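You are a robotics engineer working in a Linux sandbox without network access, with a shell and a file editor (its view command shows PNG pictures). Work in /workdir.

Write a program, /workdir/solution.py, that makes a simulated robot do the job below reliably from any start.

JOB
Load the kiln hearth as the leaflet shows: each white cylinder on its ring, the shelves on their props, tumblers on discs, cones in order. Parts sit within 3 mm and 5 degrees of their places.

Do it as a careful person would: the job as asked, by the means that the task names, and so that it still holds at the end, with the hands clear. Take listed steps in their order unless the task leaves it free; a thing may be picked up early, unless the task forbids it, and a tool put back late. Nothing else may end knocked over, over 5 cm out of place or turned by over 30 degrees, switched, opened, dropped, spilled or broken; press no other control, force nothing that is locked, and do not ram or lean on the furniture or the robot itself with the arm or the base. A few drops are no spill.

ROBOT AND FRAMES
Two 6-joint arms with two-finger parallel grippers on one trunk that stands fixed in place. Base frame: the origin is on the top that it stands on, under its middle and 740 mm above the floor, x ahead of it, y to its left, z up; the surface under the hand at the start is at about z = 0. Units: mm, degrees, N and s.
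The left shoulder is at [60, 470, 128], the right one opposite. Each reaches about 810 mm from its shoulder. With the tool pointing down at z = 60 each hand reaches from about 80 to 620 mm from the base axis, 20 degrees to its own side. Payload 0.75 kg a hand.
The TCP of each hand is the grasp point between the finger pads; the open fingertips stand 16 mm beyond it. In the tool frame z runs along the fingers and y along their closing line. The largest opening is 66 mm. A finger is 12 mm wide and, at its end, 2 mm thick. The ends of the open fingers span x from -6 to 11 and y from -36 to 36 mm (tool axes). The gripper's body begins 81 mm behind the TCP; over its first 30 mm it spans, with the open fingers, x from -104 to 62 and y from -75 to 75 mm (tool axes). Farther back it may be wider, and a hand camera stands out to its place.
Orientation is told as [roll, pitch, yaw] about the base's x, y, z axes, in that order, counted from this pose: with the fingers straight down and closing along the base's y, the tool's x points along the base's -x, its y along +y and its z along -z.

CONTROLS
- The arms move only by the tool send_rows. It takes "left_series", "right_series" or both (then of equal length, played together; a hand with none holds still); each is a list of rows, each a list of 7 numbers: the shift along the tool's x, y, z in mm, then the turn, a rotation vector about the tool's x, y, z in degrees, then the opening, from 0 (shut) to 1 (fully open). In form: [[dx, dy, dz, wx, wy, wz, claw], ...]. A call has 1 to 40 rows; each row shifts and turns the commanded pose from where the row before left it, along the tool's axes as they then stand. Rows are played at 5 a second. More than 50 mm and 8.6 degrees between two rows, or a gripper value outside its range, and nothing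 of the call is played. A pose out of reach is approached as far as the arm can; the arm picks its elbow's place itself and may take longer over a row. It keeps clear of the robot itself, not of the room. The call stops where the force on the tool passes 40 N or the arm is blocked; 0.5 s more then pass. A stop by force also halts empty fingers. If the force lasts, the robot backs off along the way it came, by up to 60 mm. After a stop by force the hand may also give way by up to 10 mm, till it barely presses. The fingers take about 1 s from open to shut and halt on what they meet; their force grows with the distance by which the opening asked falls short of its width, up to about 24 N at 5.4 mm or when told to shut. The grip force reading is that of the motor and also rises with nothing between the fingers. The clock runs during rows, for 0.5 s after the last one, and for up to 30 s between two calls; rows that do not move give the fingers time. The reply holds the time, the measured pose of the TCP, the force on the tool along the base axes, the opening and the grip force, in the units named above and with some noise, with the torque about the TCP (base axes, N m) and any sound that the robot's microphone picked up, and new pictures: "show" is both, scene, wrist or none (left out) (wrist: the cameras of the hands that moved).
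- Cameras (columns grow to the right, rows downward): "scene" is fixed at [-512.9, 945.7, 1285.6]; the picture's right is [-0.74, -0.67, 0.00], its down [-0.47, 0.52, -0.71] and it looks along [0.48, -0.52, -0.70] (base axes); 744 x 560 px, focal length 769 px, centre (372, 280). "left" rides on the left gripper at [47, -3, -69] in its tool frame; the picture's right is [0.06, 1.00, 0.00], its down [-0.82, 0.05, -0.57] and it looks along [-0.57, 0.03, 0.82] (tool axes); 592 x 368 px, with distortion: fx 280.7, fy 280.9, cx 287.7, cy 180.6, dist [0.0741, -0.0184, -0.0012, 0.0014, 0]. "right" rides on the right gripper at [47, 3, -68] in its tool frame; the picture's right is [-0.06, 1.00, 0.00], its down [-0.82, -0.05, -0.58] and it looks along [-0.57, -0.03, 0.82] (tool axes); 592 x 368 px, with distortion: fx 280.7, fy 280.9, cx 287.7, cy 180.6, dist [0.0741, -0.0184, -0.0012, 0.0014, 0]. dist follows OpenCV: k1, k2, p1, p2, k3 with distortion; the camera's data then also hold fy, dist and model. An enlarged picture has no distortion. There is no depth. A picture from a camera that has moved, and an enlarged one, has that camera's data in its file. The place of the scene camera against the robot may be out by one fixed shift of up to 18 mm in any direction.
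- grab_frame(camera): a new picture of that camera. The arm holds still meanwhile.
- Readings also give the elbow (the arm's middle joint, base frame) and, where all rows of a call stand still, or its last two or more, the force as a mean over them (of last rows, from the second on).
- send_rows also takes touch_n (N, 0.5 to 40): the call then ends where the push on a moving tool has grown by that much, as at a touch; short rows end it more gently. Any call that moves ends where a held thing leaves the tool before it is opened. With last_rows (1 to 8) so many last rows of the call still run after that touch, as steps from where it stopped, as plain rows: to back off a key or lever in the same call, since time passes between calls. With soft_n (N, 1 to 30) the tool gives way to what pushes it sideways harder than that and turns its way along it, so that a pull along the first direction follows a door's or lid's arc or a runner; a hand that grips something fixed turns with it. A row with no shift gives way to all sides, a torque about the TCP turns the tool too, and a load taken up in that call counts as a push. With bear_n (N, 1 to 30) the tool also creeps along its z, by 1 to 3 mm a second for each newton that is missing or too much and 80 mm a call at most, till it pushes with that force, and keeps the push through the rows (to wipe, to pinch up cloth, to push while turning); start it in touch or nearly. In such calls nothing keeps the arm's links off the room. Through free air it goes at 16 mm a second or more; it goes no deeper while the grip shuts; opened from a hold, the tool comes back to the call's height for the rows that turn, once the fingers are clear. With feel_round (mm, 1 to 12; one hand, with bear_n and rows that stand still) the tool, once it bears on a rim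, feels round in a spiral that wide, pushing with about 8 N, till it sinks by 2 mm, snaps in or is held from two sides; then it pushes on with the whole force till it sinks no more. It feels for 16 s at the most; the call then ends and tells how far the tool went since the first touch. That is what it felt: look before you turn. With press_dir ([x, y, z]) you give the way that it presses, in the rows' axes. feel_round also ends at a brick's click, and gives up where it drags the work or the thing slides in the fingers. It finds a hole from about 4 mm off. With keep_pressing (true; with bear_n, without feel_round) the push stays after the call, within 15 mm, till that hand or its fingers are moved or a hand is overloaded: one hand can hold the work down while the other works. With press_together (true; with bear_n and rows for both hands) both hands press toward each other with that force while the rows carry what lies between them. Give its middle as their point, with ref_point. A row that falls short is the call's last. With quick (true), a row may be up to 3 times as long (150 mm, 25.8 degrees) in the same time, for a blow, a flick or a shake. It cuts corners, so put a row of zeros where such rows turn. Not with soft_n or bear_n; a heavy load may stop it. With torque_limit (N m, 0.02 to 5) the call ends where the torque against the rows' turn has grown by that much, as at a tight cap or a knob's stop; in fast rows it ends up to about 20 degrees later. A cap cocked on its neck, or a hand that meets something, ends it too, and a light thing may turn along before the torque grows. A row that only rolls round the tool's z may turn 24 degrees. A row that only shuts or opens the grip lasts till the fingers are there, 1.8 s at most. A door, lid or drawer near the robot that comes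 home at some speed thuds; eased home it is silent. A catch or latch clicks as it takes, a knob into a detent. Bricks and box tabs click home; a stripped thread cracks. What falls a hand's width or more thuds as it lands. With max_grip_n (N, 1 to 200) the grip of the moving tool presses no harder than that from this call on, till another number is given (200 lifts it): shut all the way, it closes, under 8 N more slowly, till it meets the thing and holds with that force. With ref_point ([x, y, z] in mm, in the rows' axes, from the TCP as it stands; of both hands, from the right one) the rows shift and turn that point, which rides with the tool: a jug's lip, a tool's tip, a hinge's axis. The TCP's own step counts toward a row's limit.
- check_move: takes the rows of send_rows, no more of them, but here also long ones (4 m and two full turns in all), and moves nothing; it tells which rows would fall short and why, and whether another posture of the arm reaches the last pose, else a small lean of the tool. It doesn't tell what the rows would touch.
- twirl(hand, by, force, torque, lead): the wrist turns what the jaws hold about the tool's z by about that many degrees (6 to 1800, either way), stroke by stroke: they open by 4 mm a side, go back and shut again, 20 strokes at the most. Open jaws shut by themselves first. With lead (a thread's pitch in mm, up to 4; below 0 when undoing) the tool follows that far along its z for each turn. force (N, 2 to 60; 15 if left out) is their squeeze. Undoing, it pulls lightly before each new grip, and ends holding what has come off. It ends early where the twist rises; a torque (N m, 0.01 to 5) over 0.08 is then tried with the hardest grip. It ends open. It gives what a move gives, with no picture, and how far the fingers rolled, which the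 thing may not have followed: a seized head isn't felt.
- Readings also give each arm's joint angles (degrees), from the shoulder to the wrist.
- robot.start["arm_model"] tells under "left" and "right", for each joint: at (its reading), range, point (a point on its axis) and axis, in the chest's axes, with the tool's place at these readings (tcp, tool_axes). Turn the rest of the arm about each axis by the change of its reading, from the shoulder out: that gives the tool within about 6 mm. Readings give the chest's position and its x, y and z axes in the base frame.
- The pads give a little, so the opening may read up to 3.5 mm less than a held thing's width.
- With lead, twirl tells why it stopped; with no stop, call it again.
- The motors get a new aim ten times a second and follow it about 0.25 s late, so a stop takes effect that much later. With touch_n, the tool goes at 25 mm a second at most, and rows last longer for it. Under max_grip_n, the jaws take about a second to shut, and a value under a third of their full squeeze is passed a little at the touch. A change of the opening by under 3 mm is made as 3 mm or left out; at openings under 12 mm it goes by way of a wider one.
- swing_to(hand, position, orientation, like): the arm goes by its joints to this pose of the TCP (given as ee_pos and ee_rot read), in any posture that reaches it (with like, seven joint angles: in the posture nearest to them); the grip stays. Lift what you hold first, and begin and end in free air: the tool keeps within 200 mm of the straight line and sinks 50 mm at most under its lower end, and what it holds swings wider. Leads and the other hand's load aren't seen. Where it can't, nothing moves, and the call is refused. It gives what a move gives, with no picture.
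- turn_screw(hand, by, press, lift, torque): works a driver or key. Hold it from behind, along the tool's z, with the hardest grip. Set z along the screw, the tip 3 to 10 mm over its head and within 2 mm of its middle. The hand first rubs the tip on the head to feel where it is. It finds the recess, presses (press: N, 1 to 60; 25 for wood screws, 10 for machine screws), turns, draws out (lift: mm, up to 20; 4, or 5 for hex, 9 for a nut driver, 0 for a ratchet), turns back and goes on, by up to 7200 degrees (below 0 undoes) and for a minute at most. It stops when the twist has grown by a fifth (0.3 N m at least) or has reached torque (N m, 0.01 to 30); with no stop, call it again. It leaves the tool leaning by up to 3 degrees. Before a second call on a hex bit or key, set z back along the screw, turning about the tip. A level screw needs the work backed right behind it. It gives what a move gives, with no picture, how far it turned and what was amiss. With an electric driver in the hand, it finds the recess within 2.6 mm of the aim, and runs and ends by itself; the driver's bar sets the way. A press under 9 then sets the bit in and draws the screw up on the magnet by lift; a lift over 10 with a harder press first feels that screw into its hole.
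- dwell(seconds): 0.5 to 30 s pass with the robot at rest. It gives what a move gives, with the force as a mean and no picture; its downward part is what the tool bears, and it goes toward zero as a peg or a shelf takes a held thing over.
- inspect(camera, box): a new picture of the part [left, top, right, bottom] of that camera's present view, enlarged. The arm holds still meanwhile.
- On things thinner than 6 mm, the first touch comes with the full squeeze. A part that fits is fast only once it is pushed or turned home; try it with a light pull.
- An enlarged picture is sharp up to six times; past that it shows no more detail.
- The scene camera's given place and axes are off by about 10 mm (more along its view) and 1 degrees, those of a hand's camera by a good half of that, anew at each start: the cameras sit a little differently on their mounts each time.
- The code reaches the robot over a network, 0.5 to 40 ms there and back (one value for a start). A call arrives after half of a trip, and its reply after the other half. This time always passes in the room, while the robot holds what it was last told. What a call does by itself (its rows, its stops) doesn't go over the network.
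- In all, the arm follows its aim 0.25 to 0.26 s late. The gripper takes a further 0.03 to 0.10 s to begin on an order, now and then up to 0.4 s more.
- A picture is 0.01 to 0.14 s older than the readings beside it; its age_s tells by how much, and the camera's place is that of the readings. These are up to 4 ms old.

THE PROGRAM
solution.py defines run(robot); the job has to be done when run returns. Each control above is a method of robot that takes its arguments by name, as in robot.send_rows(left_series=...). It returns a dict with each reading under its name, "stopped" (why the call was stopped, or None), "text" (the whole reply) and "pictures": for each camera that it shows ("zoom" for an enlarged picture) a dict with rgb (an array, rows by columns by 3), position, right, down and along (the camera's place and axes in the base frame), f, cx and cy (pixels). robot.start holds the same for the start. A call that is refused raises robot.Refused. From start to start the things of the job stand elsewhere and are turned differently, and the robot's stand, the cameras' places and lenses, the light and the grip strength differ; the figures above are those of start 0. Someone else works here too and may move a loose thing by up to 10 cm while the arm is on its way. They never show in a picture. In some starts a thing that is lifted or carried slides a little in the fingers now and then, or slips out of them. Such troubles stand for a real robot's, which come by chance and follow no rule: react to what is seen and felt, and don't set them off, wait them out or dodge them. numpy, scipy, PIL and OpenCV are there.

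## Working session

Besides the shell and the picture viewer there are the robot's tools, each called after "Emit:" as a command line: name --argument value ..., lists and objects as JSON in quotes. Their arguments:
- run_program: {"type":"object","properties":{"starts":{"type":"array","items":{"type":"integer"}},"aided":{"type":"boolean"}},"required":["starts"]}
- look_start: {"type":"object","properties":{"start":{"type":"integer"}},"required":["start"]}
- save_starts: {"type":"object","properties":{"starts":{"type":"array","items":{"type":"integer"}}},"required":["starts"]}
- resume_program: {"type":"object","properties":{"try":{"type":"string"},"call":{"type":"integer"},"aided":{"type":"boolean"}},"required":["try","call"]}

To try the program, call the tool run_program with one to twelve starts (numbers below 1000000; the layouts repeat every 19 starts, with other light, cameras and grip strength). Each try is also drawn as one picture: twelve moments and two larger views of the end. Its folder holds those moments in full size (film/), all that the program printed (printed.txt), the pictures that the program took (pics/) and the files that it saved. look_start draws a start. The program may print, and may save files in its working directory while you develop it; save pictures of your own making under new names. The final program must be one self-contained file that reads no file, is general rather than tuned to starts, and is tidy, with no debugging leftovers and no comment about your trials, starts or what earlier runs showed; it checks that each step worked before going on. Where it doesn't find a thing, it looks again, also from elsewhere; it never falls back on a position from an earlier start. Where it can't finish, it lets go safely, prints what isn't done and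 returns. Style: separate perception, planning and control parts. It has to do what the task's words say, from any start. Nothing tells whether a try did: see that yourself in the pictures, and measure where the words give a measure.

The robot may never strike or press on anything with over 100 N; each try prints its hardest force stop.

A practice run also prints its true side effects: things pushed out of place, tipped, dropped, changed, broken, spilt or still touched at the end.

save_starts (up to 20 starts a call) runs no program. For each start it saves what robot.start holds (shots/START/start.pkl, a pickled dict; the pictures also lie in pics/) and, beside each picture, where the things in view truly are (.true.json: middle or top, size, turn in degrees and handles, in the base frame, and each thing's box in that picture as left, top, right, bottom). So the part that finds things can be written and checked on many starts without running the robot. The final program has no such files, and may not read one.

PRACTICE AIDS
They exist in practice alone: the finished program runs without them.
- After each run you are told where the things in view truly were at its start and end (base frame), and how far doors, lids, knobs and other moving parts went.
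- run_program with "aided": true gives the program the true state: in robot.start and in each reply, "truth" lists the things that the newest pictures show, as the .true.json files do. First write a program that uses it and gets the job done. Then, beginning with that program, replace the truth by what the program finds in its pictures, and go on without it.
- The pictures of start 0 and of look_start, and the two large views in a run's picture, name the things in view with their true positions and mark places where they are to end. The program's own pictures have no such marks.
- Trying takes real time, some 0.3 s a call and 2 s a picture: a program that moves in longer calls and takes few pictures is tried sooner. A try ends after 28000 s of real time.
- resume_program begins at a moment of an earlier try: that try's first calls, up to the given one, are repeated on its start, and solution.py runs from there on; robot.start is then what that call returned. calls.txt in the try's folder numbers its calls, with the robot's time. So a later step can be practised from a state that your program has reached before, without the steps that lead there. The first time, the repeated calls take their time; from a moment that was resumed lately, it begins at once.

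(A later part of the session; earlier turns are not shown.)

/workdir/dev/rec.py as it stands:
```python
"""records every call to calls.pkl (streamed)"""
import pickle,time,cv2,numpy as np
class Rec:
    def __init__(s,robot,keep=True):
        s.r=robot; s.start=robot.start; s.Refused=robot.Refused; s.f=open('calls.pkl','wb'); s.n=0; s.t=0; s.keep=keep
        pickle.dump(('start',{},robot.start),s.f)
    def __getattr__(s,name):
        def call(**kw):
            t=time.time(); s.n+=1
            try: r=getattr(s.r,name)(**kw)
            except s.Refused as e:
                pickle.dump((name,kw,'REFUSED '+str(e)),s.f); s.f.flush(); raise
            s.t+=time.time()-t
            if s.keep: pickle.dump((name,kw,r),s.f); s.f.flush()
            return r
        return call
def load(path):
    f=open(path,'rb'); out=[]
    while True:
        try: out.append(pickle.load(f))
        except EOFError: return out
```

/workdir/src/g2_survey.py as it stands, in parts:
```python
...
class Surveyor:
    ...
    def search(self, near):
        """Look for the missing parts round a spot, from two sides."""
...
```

```bash
cd /workdir && cat > dev/show.py <<'E'
import sys,re
pat=sys.argv[2] if len(sys.argv)>2 else 'by |RESULT|TROUBLE|LOST|STOP|TAKEN|Error'
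lo,hi=(int(sys.argv[3]),int(sys.argv[4])) if len(sys.argv)>4 else (0,1e9)
n=0
for l in open(f'/workdir/runs/{sys.argv[1]}/log.txt'):
    m=re.match(r'\[(\d+)\]',l)
    if m: n=int(m[1])
    if lo<=n<=hi and re.search(pat,l):
        l=re.sub(r'(-?\d+\.\d)\d',lambda m:m[0] if abs(float(m[0]))<1 and re.search(r'(sup|col|steady|moved) $',l[:m.start()]) else f'{float(m[0]):.1f}',l)
        print(re.sub(r' +',' ',l.rstrip()).replace('[ ','[').replace(' ]',']').replace('-0.0','0').replace('0.0 ','0 ')[:230])
E
python3 dev/show.py 018_start16 'by |RESULT|TROUBLE|LOST|STOP|TAKEN|Error|at goal|closed|gap' 178 999
```

```text
[178] RESULT wide cylinder 2.0 mm 0.4 deg
[178] medium cylinder: medium cylinder at [443.5 -407.2 31.9] by right tilt 2 cost 1.6 final True to [336.6 3.6 73.]
[191] gap 45.1 of 46.0 [-0.8 -0.1 -0.2 0 0.1 0.1]
[192] closed [-0.1 -0.6 0 0.1 -0.2 0.3] sup 0.55 ev 55
[197] held steady 0.39/39 moved 0.62/64 [0.8 0.1 -0.6 0.1 -0.6 0.1] TAKEN
[206] at goal [-0.3 0.5 0.3 0.1 0 0.1] [6.7 9.5 1.2]
[211] RESULT medium cylinder 2.1 mm 0.7 deg
[211] rear right prop: prop at [297.9 253.2 43.4] by left tilt 40 cost 4.7 final True to [425.8 -51.6 78.5]
[226] gap 53.4 of 54.0 [-0.7 0.2 0.6 -0.1 -0.2 -0.1]
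[227] closed [0.2 0 -0.7 -0.2 -0.3 0.1] sup 0.81 ev 43
[234] held steady 0.51/63 moved 0.85/95 [0.4 -0.4 -1.4 -0.8 0.3 -0.3] TAKEN
[243] at goal [0.4 -0.8 2.3 -0.1 -0.4 -0.2] [6.6 -5.8 5.5]
[248] RESULT rear right prop 0.7 mm 0.7 deg
[248] front right prop: prop at [209.9 131.8 36.6] by left tilt 20 cost 2.8 final True to [339.9 -56.3 78.5]
[257] gap 53.4 of 54.0 [-0.6 0.6 -0.9 0.2 0.2 0.1]
[258] closed [-0.1 -0.4 0.2 0 0 0.0] sup 0.91 ev 108
[274] at goal [-0.3 0.8 1.1 0 0 0] [-7.9 11.3 -6.]
[279] RESULT front right prop 0.7 mm 0.2 deg
[279] rear left prop: prop at [254.7 342.6 44.7] by left tilt 10 cost 1.2 final True to [415.3 136.2 78.5]
[294] gap 25.6 of 26.0 [0.9 -0.5 -0.2 -0.1 0 0.0]
[295] closed [0 0.2 -0.2 0.3 0 0.1] sup 0.88 ev 95
[308] at goal [-0.1 0.5 -0.4 0 0 0.1] [-2.5 2.4 -2.5]
[313] RESULT rear left prop 1.1 mm 0.7 deg
[313] front left prop: prop at [163.2 338.0 35.8] by left tilt 1 cost 1.4 final True to [329.5 131.4 78.5]
[321] gap 25.6 of 26.0 [-0.2 0.1 -0.2 0.2 -0.1 0]
[322] closed [0. 0.1 -0.1 0.3 0 0] sup 0.90 ev 97
[337] at goal [-0.3 -0.1 -0.9 0.4 0.2 0.1] [-2.8 3.2 -3.1]
[342] RESULT front left prop 1.1 mm 0.8 deg
[342] rear shelf: shelf at [376.1 328.3 20.8] by left tilt 20 cost 2.2 final True to [420.6 42.3 121.]
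[355] gap 57.6 of 58.0 [0.8 0.5 1.3 0 0 -0.1]
[356] closed [-0.1 0.7 0.1 0 -0. 0.1] sup 0.86 ev 41
[364] held steady 0.43/70 moved 0.78/128 [0.6 0.4 -0.2 3.9 -0.1 1.4] TAKEN
[368] held steady 0.62/108 moved 0.83/144 [-0.2 -0.3 0.5 -3.5 0 -1.4] TAKEN
[374] at goal [0.5 -0.2 -1.2 0 -0.1 -0.2] [3.6 -3.6 -3.5]
[379] RESULT rear shelf 2.3 mm 0.4 deg
[379] front shelf: shelf at [466.8 328.6 19.9] by left tilt 0 cost 1.9 final True to [334.7 37.5 121.]
[389] gap 57.6 of 58.0 [-0.1 -1.4 -0.2 0 0 0.]
[390] closed [0.1 -0.3 -0.2 0 0.1 -0.1] sup 0.88 ev 100
[397] held steady 0.54/111 moved 0.78/156 [1.7 -0.1 -0.1 0 -0.2 -0.1] TAKEN
[404] at goal [0.5 -0.1 0.4 -0.1 0 -0.2] [-1.8 5.9 -5.6]
[409] RESULT front shelf 2.2 mm 0.3 deg
[409] left disc: disc at [102.2 -188.6 2.9] by right tilt 40 cost 32.6 final True to [417.5 97.2 130.]
[426] gap 50.2 of 52.0 [0.5 0 1.4 0.1 0.1 -0.1]
[427] closed [-0. 0.7 1.0 -0.2 -0.5 -0.1] sup 0.76 ev 39
[429] held steady 0.77/39 moved 0.97/49 [0 0.2 -1.1 -0.1 0.5 0.2] TAKEN
[444] at goal [-0.1 -0. 1.6 0 0.2 0.] [8.3 10.4 1.4]
[449] RESULT left disc 1.9 mm 0.2 deg
```

```bash
cd /workdir && python3 dev/show.py 018_start16 'by |sight|drift' 178 999 | cut -c1-100 | awk '/ by /{printf "\n%s\n",$0; next}{sub(/ ev .*/,""); sub(/^\[[0-9]+\] /,""); printf "%s; ",$0}'; ls runs/018_start16/snap/*.jpg | sed -n '95,140p' | xargs -n1 basename | tr '\n' ' '
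```

```text
sight [1.8 0.7 -0.6 -0.4 0.1 -1.2] sup 0.59; 
[178] medium cylinder: medium cylinder at [443.5 -407.2 31.9] by right tilt 2 cost 1.6 final True to
sight [-0.1 0.3 0.3 -0.6 0 1.4] sup 0.72; sight [0.1 0.1 -0.1 -0.1 0 -0.7] sup 0.72; sight [-0.2 0 -0.1 0.3 0 1.1] sup 0.64; drift [0.1 -0.2 -0.3 0.2 0 0] sup 0.82; drift [-0.2 0 0.1 -0.1 0 0] sup 0.78; drift [0.5 0.2 0.2 0.1 0 -0.] sup 0.76; sight [0.3 1.8 -1.0 -0.7 -0.2 3.2] sup 0.57; 
[211] rear right prop: prop at [297.9 253.2 43.4] by left tilt 40 cost 4.7 final True to [425.8 -51.
sight [-0.4 -0.3 -3.0 -0.2 -0. -0.8] sup 0.79; sight [0.4 0.1 1.6 -0.1 -0.2 0.1] sup 0.89; sight [-0.2 -0.4 2.3 -0.4 0.1 0.2] sup 0.87; drift [-0.5 0.4 0.9 -0.3 -0.2 0] sup 0.80; drift [0.5 0.1 -0.2 -0.1 -0.1 0.0] sup 0.86; drift [-0.4 0.1 0 0.1 0.1 0] sup 0.82; sight [0.1 -0.7 0.1 0.7 0.1 -0.1] sup 0.66; 
[248] front right prop: prop at [209.9 131.8 36.6] by left tilt 20 cost 2.8 final True to [339.9 -56
sight [0.1 -0.9 1.1 -0.9 -0.3 -0.4] sup 0.90; sight [0.1 -0.2 0.1 -0.2 -0.1 0.1] sup 0.91; sight [0 0.1 -0.1 -0.1 -0.1 -0.] sup 0.91; drift [-0.3 0.4 0.9 -0.2 -0. -0.1] sup 0.70; drift [0.2 0 0 -0.2 0 0.0] sup 0.77; drift [0.1 -0.1 0.1 0.2 0.1 -0.] sup 0.66; sight [-0.4 0.5 0 0.2 -0.1 0.0] sup 0.88; 
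[279] rear left prop: prop at [254.7 342.6 44.7] by left tilt 10 cost 1.2 final True to [415.3 136.2
sight [0 -0.1 -0.6 0.1 -0.1 0.3] sup 0.66; sight [0.1 0.2 0.9 0.1 0. -0.6] sup 0.78; sight [0.5 -0.2 0.5 0 0.1 0.3] sup 0.87; drift [-0.3 -0.1 0.9 0.3 -0.6 0.0] sup 0.78; drift [-0.1 -0.6 -0.2 0.3 0.1 0] sup 0.78; drift [0.2 0.6 0.3 -0.2 0.1 0] sup 0.74; sight [1.0 0.2 -0.5 0 0.5 0.5] sup 0.86; 
[313] front left prop: prop at [163.2 338.0 35.8] by left tilt 1 cost 1.4 final True to [329.5 131.4
sight [0.9 -0.1 1.2 0.3 -0.6 -0.1] sup 0.84; sight [0.1 -0.1 0 0 -0.1 -0.1] sup 0.85; sight [0.3 0 -0.3 0 -0.1 0.1] sup 0.89; drift [-0.3 -0.4 0.8 0.6 -0.2 0] sup 0.62; drift [0 -0.4 0.1 -0. -0.2 -0.1] sup 0.73; drift [0.2 0.4 -0.1 0 0 0.0] sup 0.66; sight [0.9 -0.1 -0.7 -0.6 0.5 0] sup 0.81; 
[342] rear shelf: shelf at [376.1 328.3 20.8] by left tilt 20 cost 2.2 final True to [420.6 42.3 121
sight [0.1 -0.3 -0.7 -0.1 0 -0.1] sup 0.98; sight [0 -0.4 0 0 -0.1 0.0] sup 0.98; sight [0.2 0 0.5 -0.1 0 0.1] sup 0.89; drift [-1.1 0 0.6 0.1 -0.4 0.0] sup 0.69; drift [0.5 0 0.7 0.2 0.2 0.1] sup 0.72; drift [-0.2 0.1 -0.2 -0.2 -0.3 -0.1] sup 0.69; sight [0.4 -0.3 -2.2 0.3 0.1 -0.1] sup 0.68; 
[379] front shelf: shelf at [466.8 328.6 19.9] by left tilt 0 cost 1.9 final True to [334.7 37.5 121
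sight [-0.7 1.5 0.6 0 0.1 0.0] sup 0.96; sight [0 0.1 0.1 -0.1 0 0.1] sup 0.96; sight [-0.1 0.4 0.4 0. 0 0] sup 0.90; drift [-0.1 0.3 1.2 0. -0.1 0.1] sup 0.79; drift [0.2 0.1 0.1 -0.2 0.3 -0.1] sup 0.78; drift [-0.3 0.1 0.3 -0.2 -0.3 -0.1] sup 0.81; sight [1.1 -0.2 -1.9 0.2 0. -0.2] sup 0.86; 
[409] left disc: disc at [102.2 -188.6 2.9] by right tilt 40 cost 32.6 final True to [417.5 97.2 130
sight [0.5 -1.3 0 0 0.1 -0.1] sup 0.85; sight [-0.3 0.1 0.2 0.1 0 -0.1] sup 0.96; sight [0.1 0.4 0.3 0.2 0.1 -0.2] sup 0.91; drift [-0.8 0.1 0.3 -0.1 -0.5 -0.2] sup 0.84; drift [0.1 -0.1 0.5 0 -0.1 0.1] sup 0.83; drift [-0.1 0.2 -0.1 0.1 0.1 0] sup 0.81; sight [0.9 0.5 -1.5 0.1 -0.2 0] sup 0.85; 0324_held0.jpg 0326_held0.jpg 0328_drift0.jpg 0329_held0.jpg 0329_held1.jpg 0332_drift0.jpg 0333_held0.jpg 0333_held1.jpg 0341_drift0.jpg 0342_sight0.jpg 0342_sight1.jpg 0344_sight0.jpg 0348_sight0.jpg 0352_sight0.jpg 0356_closed0.jpg 0358_held0.jpg 0361_held0.jpg 0363_drift0.jpg 0364_held0.jpg 0364_held1.jpg 0367_drift0.jpg 0368_held0.jpg 0368_held1.jpg 0378_drift0.jpg 0379_sight0.jpg 0379_sight1.jpg 0381_sight0.jpg 0383_sight0.jpg 0386_sight0.jpg 0390_closed0.jpg 0392_held0.jpg 0394_held0.jpg 0396_drift0.jpg 0397_held0.jpg 0397_held1.jpg 0400_drift0.jpg 0401_held0.jpg 0401_held1.jpg 0408_drift0.jpg 0409_sight0.jpg 0409_sight1.jpg 0412_sight0.jpg 0416_sight0.jpg 0421_sight0.jpg 0427_closed0.jpg 0429_held0.jpg 
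```

```bash
cd /workdir && ls -la . src dev && wc -l src/*.py && cat solution.py && cat dev/live.py
```

```text
.:
total 76
drwxr-xr-x  9 agent agent  4096 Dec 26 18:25 .
drwxr-xr-x 22 root  root   4096 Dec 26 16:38 ..
drwxr-xr-x  2 agent agent  4096 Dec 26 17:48 data
drwxr-xr-x  3 agent agent  4096 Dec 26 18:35 dev
-rw-r--r--  1 agent agent 25812 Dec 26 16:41 layouts.txt
drwxr-xr-x  2 agent agent  4096 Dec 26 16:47 pics
-rw-r--r--  1 agent agent    37 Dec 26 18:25 resume.txt
drwxr-xr-x 38 agent agent  4096 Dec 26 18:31 runs
drwxr-xr-x 21 agent agent  4096 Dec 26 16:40 shots
-rw-r--r--  1 agent agent   318 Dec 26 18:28 solution.py
drwxr-xr-x  2 agent agent  4096 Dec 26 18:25 src
drwxr-xr-x  3 agent agent  4096 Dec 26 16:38 start0

dev:
total 348
drwxr-xr-x 3 agent agent   4096 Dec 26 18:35 .
drwxr-xr-x 9 agent agent   4096 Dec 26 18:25 ..
drwxr-xr-x 2 agent agent   4096 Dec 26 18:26 __pycache__
-rw-r--r-- 1 agent agent   1080 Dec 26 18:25 c1.py
-rw-r--r-- 1 agent agent 233720 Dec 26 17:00 cal.pkl
-rw-r--r-- 1 agent agent    395 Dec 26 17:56 ev.sh
-rw-r--r-- 1 agent agent   1494 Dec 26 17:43 f1.py
-rw-r--r-- 1 agent agent   1412 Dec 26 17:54 f2.py
-rw-r--r-- 1 agent agent    645 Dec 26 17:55 f3.py
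-rw-r--r-- 1 agent agent    261 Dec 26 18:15 k1.py
-rw-r--r-- 1 agent agent   5186 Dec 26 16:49 kin.py
-rw-r--r-- 1 agent agent   2935 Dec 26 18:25 lib.py
-rw-r--r-- 1 agent agent   2322 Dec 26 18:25 live.py
-rw-r--r-- 1 agent agent   3138 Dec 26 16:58 m1.py
-rw-r--r-- 1 agent agent   1980 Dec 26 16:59 m2.py
-rw-r--r-- 1 agent agent   2908 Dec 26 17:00 m3.py
-rw-r--r-- 1 agent agent   1474 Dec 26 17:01 m4.py
-rw-r--r-- 1 agent agent    787 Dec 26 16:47 mont.py
-rw-r--r-- 1 agent agent   1567 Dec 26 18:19 p1.py
-rw-r--r-- 1 agent agent    594 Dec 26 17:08 plot.py
-rw-r--r-- 1 agent agent    822 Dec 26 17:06 rec.py
-rw-r--r-- 1 agent agent    834 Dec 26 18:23 s1.py
-rw-r--r-- 1 agent agent    901 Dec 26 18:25 s2.py
-rw-r--r-- 1 agent agent    605 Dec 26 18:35 show.py
-rw-r--r-- 1 agent agent    844 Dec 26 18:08 t1.py
-rw-r--r-- 1 agent agent   2701 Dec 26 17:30 t2.py
-rw-r--r-- 1 agent agent   1500 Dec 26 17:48 t3.py
-rw-r--r-- 1 agent agent   3268 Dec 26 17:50 t4.py
-rw-r--r-- 1 agent agent    361 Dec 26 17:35 truth.py

src:
total 160
drwxr-xr-x 2 agent agent  4096 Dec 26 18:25 .
drwxr-xr-x 9 agent agent  4096 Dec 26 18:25 ..
-rw-r--r-- 1 agent agent 13416 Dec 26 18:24 a_geometry.py
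-rw-r--r-- 1 agent agent  7405 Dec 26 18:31 b1_robot.py
-rw-r--r-- 1 agent agent  8427 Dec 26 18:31 b2_things.py
-rw-r--r-- 1 agent agent 15094 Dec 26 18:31 c_vision.py
-rw-r--r-- 1 agent agent  8253 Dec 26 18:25 d1_calibration.py
-rw-r--r-- 1 agent agent 15093 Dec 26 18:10 d2_finder.py
-rw-r--r-- 1 agent agent  5367 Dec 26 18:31 d3_tracking.py
-rw-r--r-- 1 agent agent  6897 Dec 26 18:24 e1_routes.py
-rw-r--r-- 1 agent agent 10846 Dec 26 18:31 e2_grasps.py
-rw-r--r-- 1 agent agent  7884 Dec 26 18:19 e3_transfers.py
-rw-r--r-- 1 agent agent  6000 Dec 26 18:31 f1_arm.py
-rw-r--r-- 1 agent agent  1864 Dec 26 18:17 g1_cell.py
-rw-r--r-- 1 agent agent  7384 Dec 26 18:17 g2_survey.py
-rw-r--r-- 1 agent agent  9572 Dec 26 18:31 g3_handling.py
-rw-r--r-- 1 agent agent  2037 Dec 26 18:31 h_job.py
   316 src/a_geometry.py
   153 src/b1_robot.py
   190 src/b2_things.py
   282 src/c_vision.py
   170 src/d1_calibration.py
   294 src/d2_finder.py
   109 src/d3_tracking.py
   121 src/e1_routes.py
   200 src/e2_grasps.py
   145 src/e3_transfers.py
   132 src/f1_arm.py
    41 src/g1_cell.py
   131 src/g2_survey.py
   193 src/g3_handling.py
    51 src/h_job.py
  2528 total
import sys; sys.path.insert(0,'/workdir/dev')
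from live import *
def run(robot):
    job=begin(robot)
    try:
        if job.world.table is None: job.prepare()
        job.work()
    except Exception:
        log(traceback.format_exc()); print(traceback.format_exc()[-200:])
    print('loaded',len(job.world.loaded))
"""dev hooks for live runs: log, snap, checkpoint, resume"""
import lib,os,io,traceback,resource
from lib import *
from rec import Rec
G=vars(lib); ST={'n':0,'robot':None,'base':0,'t':0}
OUT=open('log.txt','a')
def now():
    return ST['base']+ST['robot'].n
def log(*a):
    print(f"[{now()}]",*a,file=OUT,flush=True)
os.makedirs('snap',exist_ok=True)
def snap(name,views,bodies,others=()):
    for i,v in enumerate(views):
        cv2.imwrite(f'snap/{now():04d}_{name}{i}.jpg',draw(v,bodies,others),[1,80])
    nm={id(v):k for k,v in statics().items()}
    pk=lambda B:[(nm.get(id(b.shape)) or [s.corners for s in b.shape.solids],b.pose) for b in B]
    pickle.dump(dict(views=[{**pack0(v),'rgb':cv2.imencode('.jpg',v.rgb,[1,96,cv2.IMWRITE_JPEG_SAMPLING_FACTOR,cv2.IMWRITE_JPEG_SAMPLING_FACTOR_444])[1]} for v in views],bodies=pk(bodies),others=pk(others)),open(f'snap/{now():04d}_{name}.pkl','wb'))
def pack0(v): return dict(f=v.focal,cx=v.centre[0]+.5,cy=v.centre[1]+.5,pose=v.pose,blk=[([s.corners for s in b.shape.solids],b.pose) for b in v.blockers])
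def statics():
    d={}
    for k,v in G.items():
        if isinstance(v,(Shape,Kind,Body)): d[k]=v
    for i,s in enumerate(PLAN): d[f'slot{i}']=s
    for k in KINDS: d['shape '+k.name]=k.shape
    for k,v in BOARDS.items(): d[f'board{k}']=v
    d['robot']=ST['robot']
    return d
def dump(o,path):
    ids={id(v):k for k,v in statics().items()}
    class P(pickle.Pickler):
        def persistent_id(s,x): return ids.get(id(x))
    with open(path,'wb') as f: P(f).dump(o)
def undump(path):
    d=statics()
    class U(pickle.Unpickler):
        def persistent_load(s,k): return d[k]
    return U(open(path,'rb')).load()
def checkpoint(job):
    os.makedirs('ck',exist_ok=True); dump(job,f'ck/{now()}.pkl'); a=job.cell.arms
    log(f"CHECKPOINT t={max(x.reply['time_s'] for x in a):.0f} cpu={time.process_time():.0f} mem={resource.getrusage(0).ru_maxrss//1000}")
G.update(log=log,snap=snap,checkpoint=checkpoint)
def begin(robot):
    r=Rec(robot,False); ST['robot']=r
    if robot.start['time_s']>1:
        resume=[l.strip() for l in open('/workdir/resume.txt') if l.split('/')[-3].split('_')[1]==os.getcwd().split('/')[-1].split('_')[1]][-1]; log('RESUME',resume)
        ST['base']=int(os.path.basename(resume)[:-4]); return undump(resume)
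    return Job(r)
```

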